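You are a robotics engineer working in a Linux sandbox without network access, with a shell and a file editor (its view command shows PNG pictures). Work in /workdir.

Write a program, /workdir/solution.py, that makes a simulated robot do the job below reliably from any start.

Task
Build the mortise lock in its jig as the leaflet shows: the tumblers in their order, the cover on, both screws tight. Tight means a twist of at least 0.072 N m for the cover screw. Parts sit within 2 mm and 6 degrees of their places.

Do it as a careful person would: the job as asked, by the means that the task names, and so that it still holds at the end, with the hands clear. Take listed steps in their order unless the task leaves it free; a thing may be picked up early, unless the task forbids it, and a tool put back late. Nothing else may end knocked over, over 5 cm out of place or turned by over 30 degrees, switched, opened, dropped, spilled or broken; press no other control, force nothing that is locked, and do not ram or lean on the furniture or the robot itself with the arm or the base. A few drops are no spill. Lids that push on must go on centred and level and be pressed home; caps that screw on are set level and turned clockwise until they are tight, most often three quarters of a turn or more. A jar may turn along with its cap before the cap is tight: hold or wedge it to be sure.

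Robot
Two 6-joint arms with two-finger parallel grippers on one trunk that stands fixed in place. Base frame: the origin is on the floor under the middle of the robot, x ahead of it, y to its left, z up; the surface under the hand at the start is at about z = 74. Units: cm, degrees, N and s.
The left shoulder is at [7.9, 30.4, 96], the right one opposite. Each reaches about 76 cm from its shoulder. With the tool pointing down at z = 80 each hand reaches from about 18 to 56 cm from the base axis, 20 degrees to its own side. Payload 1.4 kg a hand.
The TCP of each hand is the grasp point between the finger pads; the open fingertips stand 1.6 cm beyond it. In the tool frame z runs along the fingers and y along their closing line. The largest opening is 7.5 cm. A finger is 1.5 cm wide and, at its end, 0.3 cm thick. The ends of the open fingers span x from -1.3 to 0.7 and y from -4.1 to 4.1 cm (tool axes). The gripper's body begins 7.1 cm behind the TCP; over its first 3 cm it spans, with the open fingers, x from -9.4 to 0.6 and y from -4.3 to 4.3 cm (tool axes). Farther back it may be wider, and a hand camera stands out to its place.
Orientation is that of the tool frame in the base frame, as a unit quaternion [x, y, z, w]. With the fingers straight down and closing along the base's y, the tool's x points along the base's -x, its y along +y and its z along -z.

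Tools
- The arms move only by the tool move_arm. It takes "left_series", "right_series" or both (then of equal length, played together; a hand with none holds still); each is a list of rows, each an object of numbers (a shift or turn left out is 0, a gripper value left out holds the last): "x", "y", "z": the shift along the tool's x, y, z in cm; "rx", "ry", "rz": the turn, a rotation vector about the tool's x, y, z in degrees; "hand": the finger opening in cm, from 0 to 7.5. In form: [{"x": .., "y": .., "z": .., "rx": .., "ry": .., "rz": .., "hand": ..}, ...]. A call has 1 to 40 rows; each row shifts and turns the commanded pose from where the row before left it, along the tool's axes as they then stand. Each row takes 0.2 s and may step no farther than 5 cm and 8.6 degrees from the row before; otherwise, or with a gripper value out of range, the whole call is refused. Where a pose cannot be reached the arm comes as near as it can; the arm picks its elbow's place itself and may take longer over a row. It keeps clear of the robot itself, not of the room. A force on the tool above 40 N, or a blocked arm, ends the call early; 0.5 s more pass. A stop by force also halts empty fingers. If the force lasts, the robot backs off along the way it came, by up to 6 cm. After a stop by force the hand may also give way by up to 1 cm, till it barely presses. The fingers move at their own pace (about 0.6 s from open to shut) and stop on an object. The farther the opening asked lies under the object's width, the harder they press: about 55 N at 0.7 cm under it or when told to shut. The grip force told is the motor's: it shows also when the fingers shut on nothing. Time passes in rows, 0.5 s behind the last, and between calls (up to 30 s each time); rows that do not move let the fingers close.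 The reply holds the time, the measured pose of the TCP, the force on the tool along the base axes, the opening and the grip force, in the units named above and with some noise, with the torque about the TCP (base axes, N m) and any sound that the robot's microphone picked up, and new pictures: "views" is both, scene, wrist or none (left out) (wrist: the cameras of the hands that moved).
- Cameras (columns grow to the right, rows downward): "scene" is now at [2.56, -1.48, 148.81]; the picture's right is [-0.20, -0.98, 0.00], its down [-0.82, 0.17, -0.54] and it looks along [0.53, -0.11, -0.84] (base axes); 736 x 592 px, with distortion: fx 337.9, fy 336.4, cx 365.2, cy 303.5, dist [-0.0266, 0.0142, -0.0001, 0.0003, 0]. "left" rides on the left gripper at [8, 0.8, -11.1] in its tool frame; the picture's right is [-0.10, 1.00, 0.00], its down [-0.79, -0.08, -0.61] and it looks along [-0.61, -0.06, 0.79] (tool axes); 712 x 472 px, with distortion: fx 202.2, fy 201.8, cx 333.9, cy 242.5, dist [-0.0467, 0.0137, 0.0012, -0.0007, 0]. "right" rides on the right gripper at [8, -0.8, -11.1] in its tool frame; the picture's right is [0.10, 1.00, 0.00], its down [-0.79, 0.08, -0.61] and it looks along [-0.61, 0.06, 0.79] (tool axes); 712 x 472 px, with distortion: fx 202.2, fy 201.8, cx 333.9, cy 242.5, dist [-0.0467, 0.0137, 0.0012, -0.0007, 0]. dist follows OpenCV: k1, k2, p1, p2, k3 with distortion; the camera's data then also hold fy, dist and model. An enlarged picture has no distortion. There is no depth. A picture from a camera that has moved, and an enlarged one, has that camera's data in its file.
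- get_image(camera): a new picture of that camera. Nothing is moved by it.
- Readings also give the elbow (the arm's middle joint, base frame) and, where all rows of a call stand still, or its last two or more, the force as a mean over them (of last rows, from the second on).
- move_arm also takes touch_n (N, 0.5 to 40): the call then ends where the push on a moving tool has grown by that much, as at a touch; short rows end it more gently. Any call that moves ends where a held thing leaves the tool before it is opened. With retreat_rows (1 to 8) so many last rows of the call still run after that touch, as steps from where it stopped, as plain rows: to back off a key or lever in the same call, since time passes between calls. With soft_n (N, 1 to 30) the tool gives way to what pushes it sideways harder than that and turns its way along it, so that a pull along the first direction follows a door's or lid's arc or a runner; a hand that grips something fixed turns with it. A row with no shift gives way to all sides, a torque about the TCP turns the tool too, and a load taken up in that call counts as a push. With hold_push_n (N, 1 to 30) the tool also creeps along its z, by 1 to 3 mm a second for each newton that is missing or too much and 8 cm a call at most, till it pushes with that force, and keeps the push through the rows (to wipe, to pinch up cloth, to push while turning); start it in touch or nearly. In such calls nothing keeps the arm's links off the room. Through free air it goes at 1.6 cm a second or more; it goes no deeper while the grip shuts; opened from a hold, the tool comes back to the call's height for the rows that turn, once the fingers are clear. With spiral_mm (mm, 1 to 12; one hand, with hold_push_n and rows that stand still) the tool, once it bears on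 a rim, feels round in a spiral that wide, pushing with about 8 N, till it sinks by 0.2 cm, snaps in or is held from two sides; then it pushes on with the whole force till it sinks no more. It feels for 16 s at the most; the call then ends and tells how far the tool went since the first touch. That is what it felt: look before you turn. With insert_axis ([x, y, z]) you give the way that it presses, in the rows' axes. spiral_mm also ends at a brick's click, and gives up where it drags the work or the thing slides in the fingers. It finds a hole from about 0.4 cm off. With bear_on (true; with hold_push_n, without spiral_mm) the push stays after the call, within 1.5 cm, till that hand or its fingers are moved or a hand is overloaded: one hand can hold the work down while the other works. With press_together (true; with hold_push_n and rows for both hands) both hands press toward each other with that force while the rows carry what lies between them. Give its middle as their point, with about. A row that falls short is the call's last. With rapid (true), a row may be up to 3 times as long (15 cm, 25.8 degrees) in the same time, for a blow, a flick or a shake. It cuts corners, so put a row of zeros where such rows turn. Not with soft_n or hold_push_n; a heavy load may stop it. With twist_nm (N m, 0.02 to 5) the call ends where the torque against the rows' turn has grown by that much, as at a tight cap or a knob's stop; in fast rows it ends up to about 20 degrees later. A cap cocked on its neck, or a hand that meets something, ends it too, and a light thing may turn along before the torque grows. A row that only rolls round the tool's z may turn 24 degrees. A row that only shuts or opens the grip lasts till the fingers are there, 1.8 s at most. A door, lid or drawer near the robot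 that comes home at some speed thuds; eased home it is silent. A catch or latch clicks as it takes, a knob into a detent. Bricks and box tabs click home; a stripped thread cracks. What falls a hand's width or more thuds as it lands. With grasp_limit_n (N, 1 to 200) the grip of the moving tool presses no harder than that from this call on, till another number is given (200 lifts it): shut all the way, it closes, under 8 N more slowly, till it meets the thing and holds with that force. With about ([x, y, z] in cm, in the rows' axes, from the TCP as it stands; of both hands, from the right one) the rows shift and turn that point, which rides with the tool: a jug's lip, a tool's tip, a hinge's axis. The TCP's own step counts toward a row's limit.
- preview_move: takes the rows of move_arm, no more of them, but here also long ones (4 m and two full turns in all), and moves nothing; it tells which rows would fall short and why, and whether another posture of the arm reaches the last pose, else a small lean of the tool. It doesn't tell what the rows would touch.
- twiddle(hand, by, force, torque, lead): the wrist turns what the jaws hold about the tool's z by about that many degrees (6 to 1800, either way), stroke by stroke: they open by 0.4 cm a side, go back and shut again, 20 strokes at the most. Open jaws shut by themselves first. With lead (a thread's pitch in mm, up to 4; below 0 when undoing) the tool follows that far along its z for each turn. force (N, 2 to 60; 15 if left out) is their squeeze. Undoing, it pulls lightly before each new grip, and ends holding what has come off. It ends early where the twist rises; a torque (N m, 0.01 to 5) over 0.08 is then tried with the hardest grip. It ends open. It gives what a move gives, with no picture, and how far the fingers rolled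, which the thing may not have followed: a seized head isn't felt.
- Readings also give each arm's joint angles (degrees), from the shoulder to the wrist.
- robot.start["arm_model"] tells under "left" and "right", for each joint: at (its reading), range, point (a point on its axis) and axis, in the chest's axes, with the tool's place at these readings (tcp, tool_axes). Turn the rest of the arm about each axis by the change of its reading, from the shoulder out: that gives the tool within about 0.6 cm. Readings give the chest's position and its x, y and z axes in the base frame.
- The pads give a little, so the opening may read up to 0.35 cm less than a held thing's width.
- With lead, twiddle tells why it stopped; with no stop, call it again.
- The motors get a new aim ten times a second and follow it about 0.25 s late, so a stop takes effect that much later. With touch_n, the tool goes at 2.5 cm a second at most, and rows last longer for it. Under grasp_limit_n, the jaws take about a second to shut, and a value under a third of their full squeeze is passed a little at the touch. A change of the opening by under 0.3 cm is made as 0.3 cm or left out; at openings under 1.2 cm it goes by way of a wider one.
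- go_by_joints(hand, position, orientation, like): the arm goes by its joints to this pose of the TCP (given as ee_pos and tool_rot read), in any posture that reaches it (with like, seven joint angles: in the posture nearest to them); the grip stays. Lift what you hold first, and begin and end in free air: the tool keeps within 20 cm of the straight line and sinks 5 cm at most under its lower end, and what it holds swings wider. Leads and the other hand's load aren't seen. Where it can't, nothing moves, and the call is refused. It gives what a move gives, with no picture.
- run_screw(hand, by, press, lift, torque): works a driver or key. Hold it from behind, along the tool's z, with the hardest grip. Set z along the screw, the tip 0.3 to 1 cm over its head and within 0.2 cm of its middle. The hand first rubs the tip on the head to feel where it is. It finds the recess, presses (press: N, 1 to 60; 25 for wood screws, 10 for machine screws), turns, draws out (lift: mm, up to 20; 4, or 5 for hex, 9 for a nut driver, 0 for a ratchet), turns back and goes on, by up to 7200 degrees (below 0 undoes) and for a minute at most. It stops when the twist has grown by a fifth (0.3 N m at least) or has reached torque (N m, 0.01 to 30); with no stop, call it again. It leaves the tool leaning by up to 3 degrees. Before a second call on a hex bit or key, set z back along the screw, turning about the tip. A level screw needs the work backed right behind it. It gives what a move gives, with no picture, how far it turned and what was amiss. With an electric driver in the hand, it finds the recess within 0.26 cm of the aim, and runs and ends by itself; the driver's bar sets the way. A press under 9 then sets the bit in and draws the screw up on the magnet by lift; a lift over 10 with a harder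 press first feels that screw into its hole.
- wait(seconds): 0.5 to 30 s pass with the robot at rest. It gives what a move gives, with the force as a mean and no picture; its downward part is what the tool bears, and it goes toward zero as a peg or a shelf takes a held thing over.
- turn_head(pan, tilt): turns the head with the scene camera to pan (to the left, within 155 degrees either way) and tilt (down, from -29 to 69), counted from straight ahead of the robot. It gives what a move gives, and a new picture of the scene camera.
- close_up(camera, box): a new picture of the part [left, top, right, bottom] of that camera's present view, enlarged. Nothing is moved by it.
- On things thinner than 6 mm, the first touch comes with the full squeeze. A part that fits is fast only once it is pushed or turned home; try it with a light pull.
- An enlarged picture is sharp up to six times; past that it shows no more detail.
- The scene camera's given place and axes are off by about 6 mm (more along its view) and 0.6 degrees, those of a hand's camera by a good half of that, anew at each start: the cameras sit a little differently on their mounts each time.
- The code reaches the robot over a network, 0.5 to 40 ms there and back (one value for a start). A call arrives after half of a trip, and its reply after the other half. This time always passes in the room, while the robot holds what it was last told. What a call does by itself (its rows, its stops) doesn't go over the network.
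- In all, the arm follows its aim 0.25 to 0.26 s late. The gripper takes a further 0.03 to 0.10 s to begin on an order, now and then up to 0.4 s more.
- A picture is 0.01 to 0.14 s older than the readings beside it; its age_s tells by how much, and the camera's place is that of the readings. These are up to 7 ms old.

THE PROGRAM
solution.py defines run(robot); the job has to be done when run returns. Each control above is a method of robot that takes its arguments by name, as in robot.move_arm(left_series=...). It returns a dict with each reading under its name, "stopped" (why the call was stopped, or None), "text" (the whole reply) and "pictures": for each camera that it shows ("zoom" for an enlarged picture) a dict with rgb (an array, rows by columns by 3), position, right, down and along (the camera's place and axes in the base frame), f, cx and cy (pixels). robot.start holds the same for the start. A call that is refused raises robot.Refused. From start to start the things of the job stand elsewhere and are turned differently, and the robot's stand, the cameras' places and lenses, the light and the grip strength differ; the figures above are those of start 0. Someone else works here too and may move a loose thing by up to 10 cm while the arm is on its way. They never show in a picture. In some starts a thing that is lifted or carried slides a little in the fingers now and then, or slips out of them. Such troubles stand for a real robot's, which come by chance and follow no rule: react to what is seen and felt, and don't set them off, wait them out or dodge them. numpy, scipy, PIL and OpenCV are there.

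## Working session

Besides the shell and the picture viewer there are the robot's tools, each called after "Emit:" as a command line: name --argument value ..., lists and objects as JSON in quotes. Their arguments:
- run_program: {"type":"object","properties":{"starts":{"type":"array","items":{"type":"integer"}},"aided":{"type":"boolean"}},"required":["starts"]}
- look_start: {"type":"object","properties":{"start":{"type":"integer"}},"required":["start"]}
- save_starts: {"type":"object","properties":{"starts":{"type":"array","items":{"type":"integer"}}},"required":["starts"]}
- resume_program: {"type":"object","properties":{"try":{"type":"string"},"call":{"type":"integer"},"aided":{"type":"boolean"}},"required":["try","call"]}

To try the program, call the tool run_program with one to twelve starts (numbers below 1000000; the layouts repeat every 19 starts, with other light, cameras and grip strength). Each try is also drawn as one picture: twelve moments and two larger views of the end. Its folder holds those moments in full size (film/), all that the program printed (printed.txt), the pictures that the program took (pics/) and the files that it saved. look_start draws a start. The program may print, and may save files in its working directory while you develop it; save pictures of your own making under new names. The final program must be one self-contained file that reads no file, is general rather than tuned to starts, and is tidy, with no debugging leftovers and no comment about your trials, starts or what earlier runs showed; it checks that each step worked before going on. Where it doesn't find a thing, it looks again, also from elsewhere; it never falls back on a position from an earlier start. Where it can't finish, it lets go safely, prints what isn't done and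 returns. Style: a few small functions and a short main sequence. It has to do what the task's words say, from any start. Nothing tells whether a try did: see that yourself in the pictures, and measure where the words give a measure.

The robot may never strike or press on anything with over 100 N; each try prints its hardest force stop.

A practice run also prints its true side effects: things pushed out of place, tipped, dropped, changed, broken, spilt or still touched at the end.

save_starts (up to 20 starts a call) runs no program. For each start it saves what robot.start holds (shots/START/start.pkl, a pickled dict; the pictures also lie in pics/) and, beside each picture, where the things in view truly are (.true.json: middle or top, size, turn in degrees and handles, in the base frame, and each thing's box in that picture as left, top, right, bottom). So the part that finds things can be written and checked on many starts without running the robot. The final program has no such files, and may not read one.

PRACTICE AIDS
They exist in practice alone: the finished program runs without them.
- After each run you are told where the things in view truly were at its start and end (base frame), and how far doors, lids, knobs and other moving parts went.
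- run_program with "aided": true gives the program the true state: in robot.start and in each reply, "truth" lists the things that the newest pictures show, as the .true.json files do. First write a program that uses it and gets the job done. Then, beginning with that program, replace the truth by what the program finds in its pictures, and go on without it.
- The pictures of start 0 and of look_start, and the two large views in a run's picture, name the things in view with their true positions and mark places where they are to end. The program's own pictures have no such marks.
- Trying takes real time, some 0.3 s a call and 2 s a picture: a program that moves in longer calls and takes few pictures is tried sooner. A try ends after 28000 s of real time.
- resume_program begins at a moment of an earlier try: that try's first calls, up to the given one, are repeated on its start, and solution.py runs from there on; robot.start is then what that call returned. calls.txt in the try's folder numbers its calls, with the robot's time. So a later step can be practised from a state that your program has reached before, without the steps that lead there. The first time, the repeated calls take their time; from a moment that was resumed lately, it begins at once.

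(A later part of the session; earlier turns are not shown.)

```bash
cd /workdir/dev; cat v_case.py v_parts.py v_chain.py
```

```text
# ---------------------------------------------------------------- the lock
# The lock's frame lies in the middle of the case's floor: x to the back wall, y to the latch end, z up.

def rounded(x0, x1, y0, y1, r):
    middles = (x1 - r, y1 - r), (x0 + r, y1 - r), (x0 + r, y0 + r), (x1 - r, y0 + r)
    return [(x + r * np.cos(a), y + r * np.sin(a))
            for k, (x, y) in enumerate(middles) for a in np.linspace(k, k + 1, 4) * np.pi / 2]


def pocket(x, y, a, b, wall):
    return box(x - a - wall, x + a + wall, y - b - wall, y + b + wall, 0, 0.4), box(x - a, x + a, y - b, y + b, 0, 0.4)


def pin(x, y, r, height):
    return lathe(x, y, (r, 0), (r, height - 0.7 * r), (0.62 * r, height), sides=16)


SCREW_HOLES = (-3.8, 7.9), (3.8, -7.9)
CASE = Shape(
    box(-5.2, 4.9, -8.8, 8.8, -0.25, 0), box(4.65, 4.9, -8.8, 8.8, 0, 1.6),
    box(-4.9, 4.9, 8.55, 8.8, 0, 1.6), box(-4.9, 4.9, -8.8, -8.55, 0, 1.6),
    *[box(-4.9, -4.65, a, b, 0, 1.6) for a, b in ((-8.8, -6.35), (-2.85, 4.55), (7.05, 8.8))],
    *[box(-5.2, -4.9, a, b, -0.25, 1.83) for a, b in ((-11.8, -6.35), (-2.85, 4.55), (7.05, 11.8))],
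    pocket(-2.7, 2.2, 1.45, 0.95, 0.2), pocket(-1.2, -7.4, 1.05, 0.55, 0.17),
    (disc(1, 1.6, 1.2, 0, 0.25), disc(1, 1.6, 0.86, 0, 0.25)),
    *[box(0.2, 1.15, y - 0.3, y + 0.3, 0, 0.7) for y in (5.1, 6.5)],
    *[box(2.2, 4.2, y - 0.15, y + 0.15, 0, 0.35) for y in (5.0, 6.6)],
    *[(disc(x, y, 0.55, 0, 1.62), disc(x, y, 0.23, 0.5, 1.62)) for x, y in SCREW_HOLES],
    pin(3.7, 7.8, 0.3, 2.25), pin(2.2, -4.6, 0.3, 2.25), pin(3.4, -1.2, 0.3, 1.6), pin(-2.4, -1, 0.3, 1.6),
    *[pin(x, y, 0.145, 0.75) for x, y in ((-2.95, -2.2), (-1.85, -2.2), (2.85, 0.8), (3.95, 0.8))])
JIG = Shape(
    plate(rounded(-6.2, 6.2, -13.2, 13.2, 0.5), -1.05, -0.27),
    *[disc(x, y, 0.38, -0.27, -0.07, 8) for x in (-2.5, 5) for y in (-11.8, 11.8)], box(4.97, 5.77, -9.67, 9.67, -0.27, 0.5),
    *[box(-4, 5.77, s * 8.88, s * 9.67, -0.27, 0.5) for s in (-1, 1)],
    *[box(-6.02, -5.27, s * 8, s * 11.6, -0.27, 0.53) for s in (-1, 1)], colours='grey ' * 5 + 'blue')

TABLE, BOARD, FLOOR = 74.0, 74.5, 75.05  # heights of the mat, the blue boards and the case's floor


def sticker(x0, x1, y0, y1, z):
    return box(x0, x1, y0, y1, z, z + 0.002)


def tumbler(neck, colour):
    outline = [(x, s * y) for x, y in ((-4.4, 0.6), (-4, 1.1), (-2, 1.1), (0, 0.8), (0.4, 0.69), (0.69, 0.4), (0.8, 0))
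               for s in (-1, 1)]
    z = 0.278, 0.28
    return Shape((plate(outline, *z), disc(0, 0, 0.335, *z, 16), box(-3.73, -2.98, -0.365, 0.365, *z),
                  box(-2.98, -2.5, neck - 0.15, neck + 0.15, *z), box(-2.5, -1.8, -0.6, 0.6, *z)), colours=colour)


SWITCH = Shape(box(-1, 1, -0.5, 0.5, 0, 1.3), box(-0.8, -0.4, -0.2, 0.2, 1.3, 1.43), colours='green red')
MOTOR = Shape(plate(rounded(-0.2, 1.4, -0.9, 0.9, 0.15), 0, 1.3), plate(rounded(-1.4, -0.2, -0.89, 0.89, 0.22), 0, 1.16),
              disc(0.8, 0, 0.3, 1.3, 1.42, 12), sticker(-1.15, -0.45, -0.6, 0.6, 1.16), colours='steel black gold white')
LATCH = Shape(np.array([(x, y, z) for y in (-1.2, 1.2) for x, z in ((0, 0), (0, 1.45), (-2.18, 1.45), (-3.3, 0.2), (-3.3, 0))]),
              box(0, 4.41, -0.345, 0.345, 0, 0.64), box(4.41, 4.8, -1, 1, 0, 1.35), colours='gold grey')
SPRING = Shape(rod((0.6, -1.4), (0.6, 1.4)) + [0, 0, 0.6], colours='dark')
FOLLOWER = Shape(disc(0, 0, 1.135, 0.6, 1.85), disc(0, 0, 0.8, 0, 0.6),
                 (lathe(0, 0, (0.8, 1.85), (0.8, 2.11), (0.715, 2.2)), box(-0.5, 0.5, -0.5, 0.5, 2.19, 2.2)),
                 plate([(-0.48, 1), (0.48, 1), (0.215, 3.58), (-0.215, 3.58)], 1.13, 1.65), colours='gold')
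CAM = Shape((disc(0, 0, 0.8, 0, 1.43), disc(0, 0, 0.335, 0, 1.43, 12)), box(-0.33, 0.33, -1.8, -0.7, 0, 0.61), colours='red')
ROCKER = Shape((disc(0, 0, 0.745, 0, 1.43), disc(0, 0, 0.335, 0, 1.43, 12)),
               plate([(-0.33, 0.65), (0.33, 0.65), (0.3, 2.71), (0, 3), (-0.3, 2.71)], 0, 0.5), colours='dark')
DEADBOLT = Shape(box(-3.4, 0, -1.7, 1.7, 0, 1.47), box(1.61, 2.11, -0.25, 0.25, 0.27, 1.45),
                 (box(0, 6.4, -1.5, 1.5, 0.268, 0.27), box(4.86, 5.88, -0.33, 0.33, 0.268, 0.27)))
COVER = Shape((plate(rounded(-4.88, 4.9, -8.8, 8.8, 0.33), 0.198, 0.2),
               *[disc(x, y, r, 0.198, 0.2, 12) for (x, y), r in zip([*SCREW_HOLES, (3.7, 7.8), (2.2, -4.6)], (0.3, 0.3, 0.34, 0.34))]),
              (disc(1, 1.6, 1.34, 0.2, 1.39), disc(1, 1.6, 0.835, 0.2, 1.39)), sticker(-3.42, -1.01, -6.02, -1, 0.2),
              colours='grey grey white')
# Of a screw only the part that shows is given: its flanks mirror what is around it.
SCREW = Shape(lathe(0, 0, (0.14, 0), (0.2, 0.12), (0.2, 1.4), sides=12), disc(0, 0, 0.37, 1.4, 1.76, 12))
RACK_BLOCK = Shape(box(-3.5, 3.5, -13.7, 5.3, -7, 0), colours='gold')
LOCK = Shape(*JIG.clouds[:1], *CASE.clouds, *JIG.clouds[1:], colours=' '.join(JIG.colours[:1] + CASE.colours + JIG.colours[1:]))
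STAND, TABLETOP = Shape(box(-20, 16, -41.5, 41.5, 86.5, 90.5)), Shape(box(0, 120, -120, 120, -70, 0))
OUT_OF_REACH = Shape(box(73, 120, -120, 120, 0, 0.1))

# The driver's frame lies in its top, the rack's in the mouth of the driver's hole.
DRIVER = Shape(np.vstack([plate(rounded(-2.1, 2.1, -2.1, 2.1, 0.6), -10.3, -0.45), plate(rounded(-1.7, 1.7, -1.7, 1.7, 0.25), -10.75, 0)]),
               lathe(0, 0, (1.43, -10.75), (1.43, -12.6), (0.65, -13.4)), disc(0, 0, 0.33, -19, -13.4, 12),
               box(-3.05, 2.05, -0.38, 0.38, -12.18, -11.34), *[box(-1.3, 1.3, y, y + 0.002, -9.38, -2.97) for y in (-2.102, 2.1)],
               colours='red black grey red black')
RACK = Shape((box(-3.5, 3.5, -13.7, 5.3, -7, 0), disc(0, 0, 0.52, -6, 0, 12)),
             lathe(0, -8.2, (1, 2.3), (1.6, 10), (1.16, 12.5), sides=12), colours='gold')
LEAFLET, LEAFLET_FOOT = (Shape(apply(turn(y=31), box(0, 0.3, -21, 21, 0, height)) + [0, 0, 0.2]) for height in (30, 5))

# The gripper, in the tool frame. A finger is given by cuts (z, x0, x1, y0, y1); its y counts from its pad.
FINGER_CUTS = np.array([(-5, -9.4, 0.45, 0.3, 2.4), (-3, -6, 0.44, 0.11, 1.54), (-1.14, -3.3, 0.44, 0.05, 0.76), (1.6, -0.72, 0.4, 0.01, 0.28)])
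FINGERS = [Shape(*[np.vstack([box(*cut[1:], cut[0], cut[0])[::2] for cut in FINGER_CUTS[k:k + 2]]) * [1, s, 1] for k in range(3)])
           for s in (1, -1)]
PALM = Shape(box(-9.6, 0.5, -4.5, 4.5, -8.2, -5), disc(-4.4, 0, 3.2, -27, -8.2, 8))
CAMERA = Shape(np.vstack([box(7, 9.8, -2, 2, -13.1, -10.3), box(-2, -1, -1, 1, -13, -11)]))
PINCH = shift(-0.15, 0, 1.3)

# For keeping clear of things the gripper is a set of balls (x, y, z, radius, share of the opening).
BALLS = np.array([
    *[(x, s * y, z, 0, s / 2) for z in (1.6, 1.3, 1, 0.7, 0.3, -0.3, -1.14, -2, -3, -4, -5)
      for x0, x1, *ys in [[np.interp(z, FINGER_CUTS[:, 0], column) for column in FINGER_CUTS.T[1:]]]
      for x, y, s in product(np.linspace(x0, x1, 5), ys, (1, -1))],
    *[(x, y, -6.6, 1.9, 0) for x, y in product((-8.3, -5.8, -3.3, -0.8), (-3.3, 0, 3.3))],
    *[(-4.4, 0, z, 3.6, 0) for z in (-10, -14, -18, -22, -25)], (4, 0, -12, 1.2, 0), (8.4, -0.8, -11.7, 1.7, 0), (8.4, 0.8, -11.7, 1.7, 0)])


# ---------------------------------------------------------------- kinematics

DOWN = turn(y=180)


def tool_pose(point, yaw, tilt):
    """The tool with a level closing line, its camera behind it as it heads along yaw, its tip tilted forward."""
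    return shift(*point) @ turn(z=yaw) @ turn(y=-tilt) @ DOWN


class Chain:
    """An arm's six joints. Every method takes stacks of joint angles or poses as well."""

    def __init__(self, model, chest):
        limits, points, axes = (np.delete(np.array(model[key], float), 2, 0) for key in ('range', 'point', 'axis'))
        self.sense = np.where([1, 0, 0, 0, 1, 1], np.sign(axes[0, 2]), 1)
        self.at = self.angles(model['at'])
        self.low, self.high = np.r_[-110, limits[1:, 0] + [5, 28, 5, 5, 5]], np.r_[110, limits[1:, 1] - 5]
        self.points, self.axes = points + chest, axes * (self.sense / np.linalg.norm(axes, axis=1))[:, None]
        self.tool = shift(*(np.array(model['tcp']) + chest))
        self.tool[:3, :3] = Rotation.from_matrix(np.array(model['tool_axes']).T).as_matrix()
        self.twists = np.zeros((6, 4, 4))
        self.twists[:, :3, :3] = np.cross(np.eye(3), self.axes[:, None])
        self.twists[:, :3, 3] = np.cross(self.points, self.axes)

    def angles(self, reading):
        """Joint readings, counted the same way round on both arms."""
        middle = np.array([0, 0, 0, 0, 90, 0])
        return middle + self.sense * (np.delete(reading, 2) - middle)

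    def links(self, q):
        a = np.radians(q - self.at)[..., None, None]
        M = np.eye(4) + np.sin(a) * self.twists + (1 - np.cos(a)) * (self.twists @ self.twists)
        for i in range(1, 6):
            M[..., i, :, :] = M[..., i - 1, :, :] @ M[..., i, :, :]
        return M

    def pose(self, q):
        return self.links(q)[..., 5, :, :] @ self.tool

    def joints(self, q):
        """The tool's pose, and each joint's axis and a point on it."""
        M = self.links(q)
        axes, points = ((M[..., :3, :3] @ v[..., None])[..., 0] for v in (self.axes, self.points))
        return M[..., 5, :, :] @ self.tool, axes, points + M[..., :3, 3]

    def torques(self, q):
        """Roughly what the arm's own weight puts on each joint, in N m."""
        T, axes, p = self.joints(q)
        hand = (T @ [-3.5, 0, -11, 1])[..., None, :3]
        middles = np.concatenate([p[..., :1, :], (p[..., 1:4, :] + p[..., 2:5, :]) / 2, p[..., 5:, :], hand], -2)
        masses = np.triu(np.tile([0, 1.4, 1.0, 0.45, 0.4, 0.75], (6, 1)))
        levers = masses @ middles - masses.sum(1)[:, None] * p
        return (axes * np.cross(levers, [0, 0, -0.0981])).sum(-1)

    def solve(self, T, q=None, spare=0):
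        """Joint angles (near q, if given) that give the pose, using up spare degrees of their margins; else NaN."""
        if q is None:
            away = (T @ [-4.4, 0, -16.6, 1])[..., :2] - self.points[0, :2]
            heading = np.degrees(np.arctan2(away[..., 1], away[..., 0]))
            roll = wrap(heading - np.degrees(np.arctan2(-T[..., 0, 1], T[..., 1, 1])))
            q = np.stack(np.broadcast_arrays(heading, 35.0, 95.0, 40.0, 90.0, roll), -1)
        weight = np.array([1, 1, 1, 0.35, 0.35, 0.35])
        for _ in range(24):
            U, axes, points = self.joints(q)
            miss = np.concatenate([(T - U)[..., :3, 3], rotvec(T @ inv(U))], -1) * weight
            if np.abs(miss).max() < 0.001:
                break
            J = np.concatenate([np.radians(np.cross(axes, U[..., None, :3, 3] - points)), axes], -1) * weight
            step = np.linalg.solve(J @ J.swapaxes(-1, -2) + 1e-4 * np.eye(6), J @ miss[..., None])[..., 0]
            q = np.clip(q + step / np.maximum(1, np.abs(step).max(-1, keepdims=True) / 25), self.low - spare, self.high + spare)
        return np.where(np.abs(miss).max(-1, keepdims=True) < 0.01, q, np.nan)
```

```bash
cd /workdir/dev; cat v_arm.py v_scene.py v_kit.py
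```

```text
# ---------------------------------------------------------------- the arms

PLAY = np.array([0.25, 0.9, 0.2, 0.15, 0.2, 0.15])  # how far friction makes each joint trail its command
TAKE_UP = np.array([1, 10, 3, 1, 1, 1])  # how much of that builds up for each degree that it turns
GIVE = np.array([0.4, 1.0, 0.5, 3.5, 4, 4])  # how many degrees each joint yields to 1 N m
RUN_UP = np.array([0.7, -2, -1, 1.3, 1.3, 1.3])
TUCKED = np.array([0, 0, 95, 80, 90, 0])
# What an arm's readings miss: joint offsets, give per N m, the gripper's seat, the shoulder's place.
USUAL_ERRORS = np.r_[np.zeros(6), 0, 0.08, 0.03, 0.45, 0.2, 0, np.zeros(9)]
ERROR_SPREAD = np.r_[np.full(6, 2.0), 0.01, 0.04, 0.05, 0.3, 0.3, 0.01, np.full(3, 0.1), np.full(3, 0.3), 2, 2, 0.2]


class Arm:
    """One arm with its camera. Poses are true ones, as far as the arm's errors are known."""

    def __init__(self, robot, side):
        self.robot, self.side, self.lens = robot, side, robot.start['pictures'][side]
        self.chain = Chain(robot.start['arm_model'][side], np.array(robot.start['chest position']))
        self.read(robot.start)
        self.command, self.errors, self.fixes = self.q, USUAL_ERRORS, []
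        self.eye = inv(self.chain.pose(self.q)) @ camera_pose(self.lens)
        self.parked = TUCKED + np.eye(6)[0] * np.sign(self.chain.points[0, 1]) * 80
        self.limbs = [Shape(np.vstack([box(-4, 4, -4, 4, -4, 4) + p for p in self.chain.points[k:k + 2]])) for k in (1, 2)]
        self.load = []  # the shape in the fingers, with its pose in the tool frame

    def read(self, reply):
        T = shift(*reply[self.side + '_ee_pos'])
        T[:3, :3] = Rotation.from_quat(reply[self.side + '_tool_rot']).as_matrix()
        coarse = self.chain.angles(reply[self.side + '_joint angles'])
        fine = self.chain.solve(T, coarse, 8)
        self.q = fine if np.isfinite(fine).all() else coarse
        self.width, self.reply = reply[self.side + '_gripper_width'], reply

    def bend(self, q, errors):
        return errors[:6] + errors[6:12] * self.chain.torques(q)

    def tool(self, q=None, errors=None):
        q, errors = self.q if q is None else q, self.errors if errors is None else errors
        return shift(*errors[18:]) @ self.chain.pose(q + self.bend(q, errors)) @ as_pose(errors[12:18])

    def joints_for(self, T, near=None, spare=0):
        q = self.chain.solve(shift(*-self.errors[18:]) @ T @ inv(as_pose(self.errors[12:18])), near, spare)
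        return q - self.bend(q - self.bend(q, self.errors), self.errors)

    def learn(self, seen):
        """Take in that the tool is now seen at this pose, and explain all such sightings by the arm's errors."""
        self.fixes.append((self.q, inv(seen)))
        q, undo = map(np.array, zip(*self.fixes))

        def misfit(x):
            miss = as_six(undo @ self.tool(q, USUAL_ERRORS + x * ERROR_SPREAD)) / np.repeat([0.08, 0.2], 3)
            return np.r_[(miss / (1 + miss ** 2 / 9) ** 0.25).ravel(), x]
        self.errors = USUAL_ERRORS + least_squares(misfit, (self.errors - USUAL_ERRORS) / ERROR_SPREAD, ftol=1e-4).x * ERROR_SPREAD

    def nudge(self, seen):
        """Take in where the fingertips are seen, for the moves near here."""
        self.errors = self.errors + np.r_[np.zeros(18), ((seen - self.tool()) @ PINCH)[:3, 3]]

    def hand(self, T=None):
        """The gripper's shapes, placed."""
        T = self.tool() if T is None else T
        return [(FINGERS[0], T @ shift(y=self.width / 2)), (FINGERS[1], T @ shift(y=-self.width / 2)), (PALM, T)]

    def body(self, q=None):
        """All of the arm's shapes and its load, placed."""
        q = self.q if q is None else q
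        T, links = self.tool(q), shift(*self.errors[18:]) @ self.chain.links(q + self.bend(q, self.errors))
        return [*self.hand(T), (CAMERA, T), *zip(self.limbs, links[1:]), *[(shape, T @ held) for shape, held in self.load]]

    def balls(self, q, width=None):
        """The gripper, the limbs and the load as balls, for each of a stack of joint angles."""
        T, p = self.tool(q), self.chain.joints(q + self.bend(q, self.errors))[2] + self.errors[18:]
        limbs = [np.insert(np.linspace(p[..., k, :], p[..., k + 1, :], 6, axis=-2)[..., 1:, :], 3, 4.5, -1) for k in (1, 2)]
        load = [carry(T @ held, shape.points) for shape, held in self.load]
        return np.concatenate([carry(T, gripper_balls(self.width if width is None else width)), *limbs, *load], -2)

    def follow(self, path, hand=None, touching=False, **options):
        """Lead the joints through path, a row for each entry, commanding them ahead by their play."""
        lead, last, rows = np.clip(self.command - self.q, -PLAY, PLAY), self.q, []
        for q in path:
            lead, last = np.clip(lead + TAKE_UP * (q - last), -PLAY, PLAY), q
            rows += self.rows(self.command, q + lead)
            self.command = q + lead
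        if hand is not None:
            rows[0]['hand'] = float(hand)
        for i in range(0, len(rows), 40):
            self.read(self.robot.move_arm(**{self.side + '_series': rows[i:i + 40]}, **options))
            if self.reply['stopped'] or 'meet the other arm' in self.reply['text']:
                self.command = self.q
                raise Setback('the way of the %s arm is blocked' % self.side)
        if not touching:
            self.command = self.q + lead

    def rows(self, a, b):
        step = as_six(inv(self.chain.pose(a)) @ self.chain.pose(b))
        if norm(step[:3]) > 4.8 or norm(step[3:]) > 8.3 or np.abs(b - a).max() > 10:
            return self.rows(a, (a + b) / 2) + self.rows((a + b) / 2, b)
        return [dict(zip(('x', 'y', 'z', 'rx', 'ry', 'rz'), map(float, step)))]

    def glide(self, *stops, pace=3.5, **options):
        """Go through joint angles in turn, easing out of the start and into the end; pace is in cm a row."""
        stops = np.array([self.q, *stops])
        fine = np.vstack([np.linspace(a, b, 12, endpoint=False) for a, b in zip(stops, stops[1:])] + [stops[-1]])
        T = self.chain.pose(fine)
        steps = as_six(inv(T[:-1]) @ T[1:])
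        way = np.r_[0, np.cumsum(np.maximum(np.linalg.norm(steps[:, :3], axis=1), np.linalg.norm(steps[:, 3:], axis=1) / 1.8))]
        t = np.linspace(0, 1, int(1.25 * way[-1] / pace) + 3)[1:]
        t = way[-1] * (t + t * t * (3 - 2 * t)) / 2
        self.follow(np.stack([np.interp(t, way, joint) for joint in fine.T], 1), **options)

    def reach(self, T):
        q = self.joints_for(T, self.q, 4.5)
        if not np.isfinite(q).all():
            raise Setback('the %s arm cannot reach there' % self.side)
        return q

    def move(self, T, pace=1.0, **options):
        """A short, nearly straight move of the tool."""
        self.glide(self.reach(T), pace=pace, **options)

    def levers(self):
        """How the fingertips move for a degree of each joint."""
        T, axes, points = self.chain.joints(self.q)
        return np.radians(np.cross(axes, (T @ PINCH)[:3, 3] - points))

    def settle(self, T, sideways, upright, sinking=False, tries=6):
        """Come down on a pose till the fingertips are this near to it, or to the arc on which they sink there.

        The joints stick, so each try begins with a run-up that leaves their friction the same.
        """
        for _ in range(tries):
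            miss, levers = ((T - self.tool()) @ PINCH)[:3, 3], self.levers()
            aside = miss[:2] - sinking * levers[1, :2] * miss[2] / levers[1, 2]
            if norm(aside) < sideways and abs(miss[2]) < upright and norm(rotvec(inv(T) @ self.tool())) < 1:
                break
            self.follow(self.reach(T) + np.outer([1, 1, 0.7, 0.4, 0.15, 0], RUN_UP))

    def press(self, *stages, sink=0.0):
        """Sink by the shoulder alone, then aim at each pose in turn while pushing with the force that goes with it."""
        levers = self.levers()
        stops = [self.q - np.eye(6)[1] * sink / levers[1, 2]]
        stops += [self.reach(T) + GIVE * np.degrees(levers @ force) / 100 for T, force in stages]
        self.follow(np.vstack([stops[:1] * 2, *[np.linspace(a, b, 5)[1:] for a, b in zip(stops, stops[1:])]]), touching=True)

    def grip(self, width, force=200):
        self.read(self.robot.move_arm(**{self.side + '_series': [{'hand': float(width)}]}, grasp_limit_n=force))

    def look(self, point, radius):
        """An enlarged picture of what lies within radius of a point."""
        camera = self.tool() @ self.eye
        return View(close_up(self.robot, self.side, self.lens, apply(inv(camera), point), radius), camera)


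class Setback(Exception):
    """A step did not come off."""


def gripper_balls(width):
    return BALLS[:, :4] + np.multiply.outer(width, np.outer(BALLS[:, 4], [0, 1, 0, 0]))


def close_up(robot, name, lens, point, radius):
    """A camera's picture of the surroundings of a point given in its own frame."""
    flat, size = point[:2] / max(point[2], 1), np.array(lens['rgb'].shape[1::-1])
    flat = flat * np.polyval([lens['dist'][1], lens['dist'][0], 1], min(flat @ flat, 3))
    half = size / 2 / np.clip(size[1] / 2 * point[2] / radius / lens['f'], 1.1, 6)
    middle = np.clip(flat * lens['f'] + [lens['cx'], lens['cy']], half, size - half)
    return robot.close_up(camera=name, box=[int(v) for v in np.r_[middle - half, middle + half]])['pictures']['zoom']


# ---------------------------------------------------------------- finding things

BENCH = 14, 92, -80, 66  # the stretch of x and y that the head searches


def overhead(views, x0, x1, y0, y1, scale=14):
    """Views from one spot, redrawn as one picture that looks straight down on a stretch of the table."""
    eye = views[0].pose[:3, 3]
    size = int((y1 - y0) * scale), int((x1 - x0) * scale)
    rgb, f, centre = np.zeros((*size[::-1], 3), np.uint8), scale * (eye[2] - TABLE), scale * np.array([y1 - eye[1], x1 - eye[0]])
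    pose = shift(*eye) @ turn(z=90) @ DOWN
    for view in views:
        H = lens_matrix(view.f, view.centre) @ (inv(view.pose) @ pose)[:3, :3] @ inv(lens_matrix(f, centre))
        layer = cv2.warpPerspective(cv2.cvtColor(view.rgb, cv2.COLOR_RGB2RGBA), H, size, flags=cv2.INTER_LINEAR | cv2.WARP_INVERSE_MAP)
        inside, layer = layer[..., 3] == 255, layer[..., :3]
        shared = inside & rgb.any(2)
        rgb[inside] = (layer[inside] * (rgb[shared].sum() + 1.0) / (layer[shared].sum() + 1.0)).clip(0, 255)
    return View(dict(rgb=rgb, f=f, cx=centre[0], cy=centre[1]), pose)


def lens_matrix(f, centre):
    return np.array([[f, 0, centre[0]], [0, f, centre[1]], [0, 0, 1]])


def survey(robot):
    """The whole bench as the head sees it, put together from eight enlarged pictures."""
    lens = robot.turn_head(pan=-7, tilt=60)['pictures']['scene']
    size = np.array(lens['rgb'].shape[1::-1])
    tile = (size / 3.85).astype(int)
    top = int(lens['cy'] - 0.38 * lens['f'])
    pictures = [robot.close_up(camera='scene', box=[x, y, x + int(tile[0]), y + int(tile[1])])['pictures']['zoom']
                for y in (top, top + int(tile[1]) - 8) for x in map(int, np.linspace(0, size[0] - tile[0], 4)[[1, 2, 0, 3]])]
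    return overhead([View(p) for p in pictures], *BENCH)


def paint(view, shape, T, origin=(0, 0), size=None):
    """A patch of the view in which each piece of a placed shape bears its number from 1, its holes 255."""
    labels = np.zeros(tuple(view.size if size is None else size)[::-1], np.uint8)
    for k, clouds in enumerate(shape.clouds):
        for hole, cloud in enumerate(clouds):
            outline = cv2.convexHull(np.round((view.pixels(apply(T, cloud)) - origin) * 8).clip(-1e6, 1e6).astype(np.int32))
            cv2.fillConvexPoly(labels, outline, 255 if hole else k + 1, shift=3)
    return labels


def stencil(view, shape, T, shrink):
    """Where each of a placed shape's colours should show, and the ground around it, as weights over a patch."""
    pixels, rim = view.pixels(apply(T, shape.corners)), int(0.3 * view.scale(T[:3, 3])) + 1
    origin = (pixels.min(0).clip(-view.size) - rim) // shrink * shrink
    size = ((pixels.max(0).clip(0, 2 * view.size) + rim - origin) // shrink + 1).clip(1).astype(int)
    labels = paint(view, shape, T, origin, size * shrink)
    areas = {name: np.isin(labels, [k + 1 for k, c in enumerate(shape.colours) if c == name]) for name in set(shape.colours)}
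    total = sum(np.sqrt(area.sum()) for area in areas.values())
    weights = {name: area / (np.sqrt(area.sum()) * total + 1e-6) for name, area in areas.items()}
    ring = (cv2.dilate(labels, np.ones((2 * rim + 1,) * 2)) > 0) & (labels == 0)
    weights['ground'] = 0.7 * ring / (ring.sum() + 1)
    return origin // shrink, {name: shrunk(w, shrink) * shrink ** 2 for name, w in weights.items()}


def shrunk(image, shrink):
    return cv2.resize(image.astype(np.float32), None, fx=1 / shrink, fy=1 / shrink, interpolation=cv2.INTER_AREA)


def colour_match(view, masks, shape, T, reach=0.0, shrink=1):
    """The best level shift, within reach cm, of a placed shape over the (shrunk) masks of a view, and its score."""
    origin, weights = stencil(view, shape, T, shrink)
    r, total = int(reach * view.scale(T[:3, 3]) / shrink), -0.7
    for name, w in weights.items():
        patch = cv2.warpAffine(masks[name], np.c_[np.eye(2), r - origin], np.add(w.shape[::-1], 2 * r), flags=cv2.INTER_NEAREST)
        total = total + cv2.matchTemplate(patch, w, cv2.TM_CCORR)
    _, score, _, at = cv2.minMaxLoc(total)
    middle = apply(T, shape.middle)
    return score, shift(*view.on_level(view.pixels(middle) + (np.array(at) - r) * shrink, middle[2]) - middle) @ T


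def turned(attitude=np.eye(4), most=180):
    return [turn(z=yaw) @ attitude for yaw in range(-most, most, 12)]


def lying(shape, attitude, x, y, level):
    """The pose of a shape that rests on a level in that attitude, with its middle at x, y."""
    points = apply(attitude, np.vstack([shape.corners, shape.middle]))
    return shift(x - points[-1, 0], y - points[-1, 1], level - points[:-1, 2].min()) @ attitude


def scan(top, masks, shape, attitudes, level, count=6):
    """The likeliest poses of a shape in an overhead view, by its colours alone."""
    shrink = int(np.clip(shape.radius / 1.2, 2, 7))
    masks = {name: shrunk(masks[name], shrink) for name in {*shape.colours, 'ground'}}
    clues = cv2.blur(masks[shape.colours[0]], (4, 4)) > 0.6
    spots = top.on_level(np.argwhere(clues)[:, ::-1] * shrink, level + shape.middle[2])[:, :2]
    cell = (top.pose[2, 3] - TABLE) / 3
    cells, found = np.round(spots / cell), []
    for key in np.unique(cells, axis=0):
        low, high = (f(spots[(cells == key).all(1)], 0) for f in (np.min, np.max))
        reach = (high - low).max() / 2 + shape.radius * 0.7
        found += [colour_match(top, masks, shape, lying(shape, attitude, *(low + high) / 2, level), reach, shrink)
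                  for attitude in attitudes]
    best = []
    for _, T in sorted(found, key=lambda f: -f[0]):
        if len(best) < count and not any(alike(shape, T, U, 1.5, 30) for U in best):
            best.append(T)
    return [max((colour_match(top, masks, shape, around(shape, T, turn(z=a)), 0.2 + shape.radius / 5, shrink) for a in range(-6, 7, 3)),
                key=lambda f: f[0]) for T in best]


def around(shape, T, rotation):
    """A placed shape's pose after a turn about its middle."""
    middle = apply(T, shape.middle)
    return shift(*middle) @ rotation @ shift(*-middle) @ T


def alike(shape, T, U, distance, angle):
    return norm(apply(T, shape.middle) - apply(U, shape.middle)) < distance and norm(rotvec(inv(T) @ U)) < angle


def on_table(top):
    """The colour masks of an overhead view, without what lies beyond the mat."""
    mat = cv2.morphologyEx(top.colours['mat'].astype(np.uint8), cv2.MORPH_OPEN, np.ones((9, 9)))
    outline = cv2.convexHull(max(cv2.findContours(mat, cv2.RETR_EXTERNAL, cv2.CHAIN_APPROX_SIMPLE)[0], key=cv2.contourArea))
    inside = cv2.erode(cv2.fillConvexPoly(np.zeros_like(mat), outline, 1), np.ones((9, 9))) > 0
    return {name: mask & inside for name, mask in top.colours.items()}


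def without(top, masks, shape, T, rim=2):
    """The masks less what a placed shape accounts for."""
    covered = cv2.dilate(paint(top, shape, T), np.ones((2 * rim + 1,) * 2)) > 0
    return {name: mask | covered if name == 'ground' else mask & ~covered for name, mask in masks.items()}


def detect(top, masks, shape, attitudes, level, slack):
    """Poses of a shape in an overhead view, best first, each with a score up to 2 from its colours and edges."""
    found = []
    for score, T in scan(top, masks, shape, attitudes, level):
        if score > 0.1:
            M, quality = fit([top], [(shape, T)], shift(*apply(T, shape.middle)), slack, 2 + shape.radius / 2)
            found.append((score + quality, M @ T, score, quality))
    return sorted(found, key=lambda f: -f[0])


def white_rests(top, masks):
    """The white rails, rings and blocks that parts are stored on, as placed shapes."""
    white = cv2.morphologyEx(masks['white'].astype(np.uint8), cv2.MORPH_OPEN, np.ones((3, 3)))
    outlines = [cv2.boxPoints(cv2.minAreaRect(c)) for c in cv2.findContours(white, cv2.RETR_EXTERNAL, cv2.CHAIN_APPROX_SIMPLE)[0]
                if cv2.contourArea(c) > 150]
    return [(Shape(plate(top.on_level(o, BOARD + 0.7)[:, :2], BOARD, BOARD + 1.1)), np.eye(4)) for o in outlines]


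# ---------------------------------------------------------------- the parts

ALONG, ACROSS, ANY = (0, 180), (90, 270), range(0, 360, 15)  # headings of the hand on a part
SPARE = 3  # grasps of this rank only serve to move a part about on the bench


class Part:
    """A part of the lock.

    seat is its pose in the lock, and entry how far above that it first meets what guides it in.
    """

    def __init__(self, name, shape, seat, entry, grips, attitude=np.eye(4), raised=0.0, same=(np.eye(4),), opening=1.0, drop=0.22):
        self.name, self.shape, self.seat, self.entry, self.grips = name, shape, seat, entry, grips
        self.attitude, self.raised, self.same, self.opening, self.drop = attitude, raised, same, opening, drop
        self.level, self.squeeze = TABLE + 0.25 + 1.3 * (raised > 0), 200 if shape.radius > 8 else 30
        self.pose, self.done = None, False

    @cached_property
    def grasps(self):
        """Tool poses on the part at which the fingers keep clear of the rest of it, their widths, and their ranks."""
        G, widths, ranks = map(np.array, zip(*self.grips))
        free = clearance([(self.shape, np.eye(4))], carry(G, gripper_balls(widths + 0.4)), 0.3) > 0.1
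        return G[free], widths[free], ranks[free]

    @property
    def middle(self):
        return apply(self.pose, self.shape.middle)


def grips(*places, first=0):
    """Grasps at places (x, y, height of the fingertips, headings of the hand, width) on a part, ranked in this order."""
    return [(tool_pose((x, y, tip + 0.3 * np.cos(tilt) + 0.56 * abs(np.sin(tilt))), heading, np.degrees(tilt)) @ inv(PINCH), width, rank)
            for rank, (x, y, tip, headings, width) in enumerate(places, first)
            for heading, tilt in product(headings, np.radians(range(-60, 61, 6)))]


def hub_grips(width, *tips):
    return grips(*[(0, 0, tip, ANY, width) for tip in tips])


def screw_grips():
    """Grasps on a screw's head with its tip towards the hand's camera, and spare ones for a screw that lies."""
    return [(tool_pose((0, 0, 1.56), 180, tilt) @ shift(0.25, 0, -0.03) @ inv(PINCH), 0.92, 0) for tilt in range(42, 63, 2)] + [
        (turn(y=-80) @ shift(z=-0.03) @ G, width, rank)
        for G, width, rank in grips((1.3, 0, 0, ALONG, 0.92), (0.9, 0, 0, ACROSS, 1.8), first=SPARE)]


def kit():
    """The parts in the leaflet's order."""
    return [
        Part('switch', SWITCH, shift(-1.2, -7.4), 0.4, grips((0, 0, 0.6, ALONG, 1.0), (0, 0, 0.6, ACROSS, 2.0))),
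        Part('motor', MOTOR, shift(-2.7, 2.2), 0.4, grips((0.1, 0, 0.55, ALONG, 1.8), (0, 0, 0.55, ACROSS, 2.8))),
        Part('latch', LATCH, shift(-3.1, 5.8), 1.83, grips(*[(x, 0, 0.12, ALONG, 0.69) for x in (1.1, 1.6, 2.1)],
                                                           (-1.2, 0, 0.3, ALONG, 2.4), (4.6, 0, 0.75, ACROSS, 0.39))),
        Part('spring', SPRING, shift(3.17, 5.8), 1.5, grips((0, 0, 0.42, ALONG, 1.2)) + grips((0, 0, 0.42, ACROSS, 2.8), first=SPARE),
             same=(np.eye(4), turn(z=180)), opening=0.4),
        Part('follower', FOLLOWER, shift(1, 1.6, -0.35) @ turn(z=2), 0.6, hub_grips(2.27, 1.0, 1.2)),
        Part('cam', CAM, shift(-2.4, -1), 1.6, hub_grips(1.6, 0.7, 0.85)),
        Part('rocker', ROCKER, shift(3.4, -1.2), 1.6, hub_grips(1.49, 0.7, 0.85)),
        Part('deadbolt', DEADBOLT, shift(-3.04, -4.6), 2.25,
             grips((-0.6, 0, 0.8, ALONG, 3.4), (-0.35, 0, 0.8, ALONG, 3.4), (-1.7, 0, 0.55, ACROSS, 3.4))),
        *[Part(name + ' tumbler', tumbler(neck, colour), shift(2.2, -4.6, z), 2.25 - z, grips((-3, 0, -0.12, ALONG, 2.2)),
               raised=0.8, drop=min(0.65, 1.38 - z))
          for name, colour, neck, z in (('brass', 'gold', 0.35, 0.3), ('black', 'black', 0, 0.6), ('steel', 'steel', -0.35, 0.9))],
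        Part('cover', COVER, shift(z=1.6), 0.65, grips((1, 1.6, 0.4, ANY, 2.68)), raised=0.8),
        *[Part(name + ' screw', SCREW, shift(x, y, 1.4), 0.4, screw_grips(), attitude=turn(y=80), same=turned())
          for name, (x, y) in zip(('left', 'right'), SCREW_HOLES)]]
```

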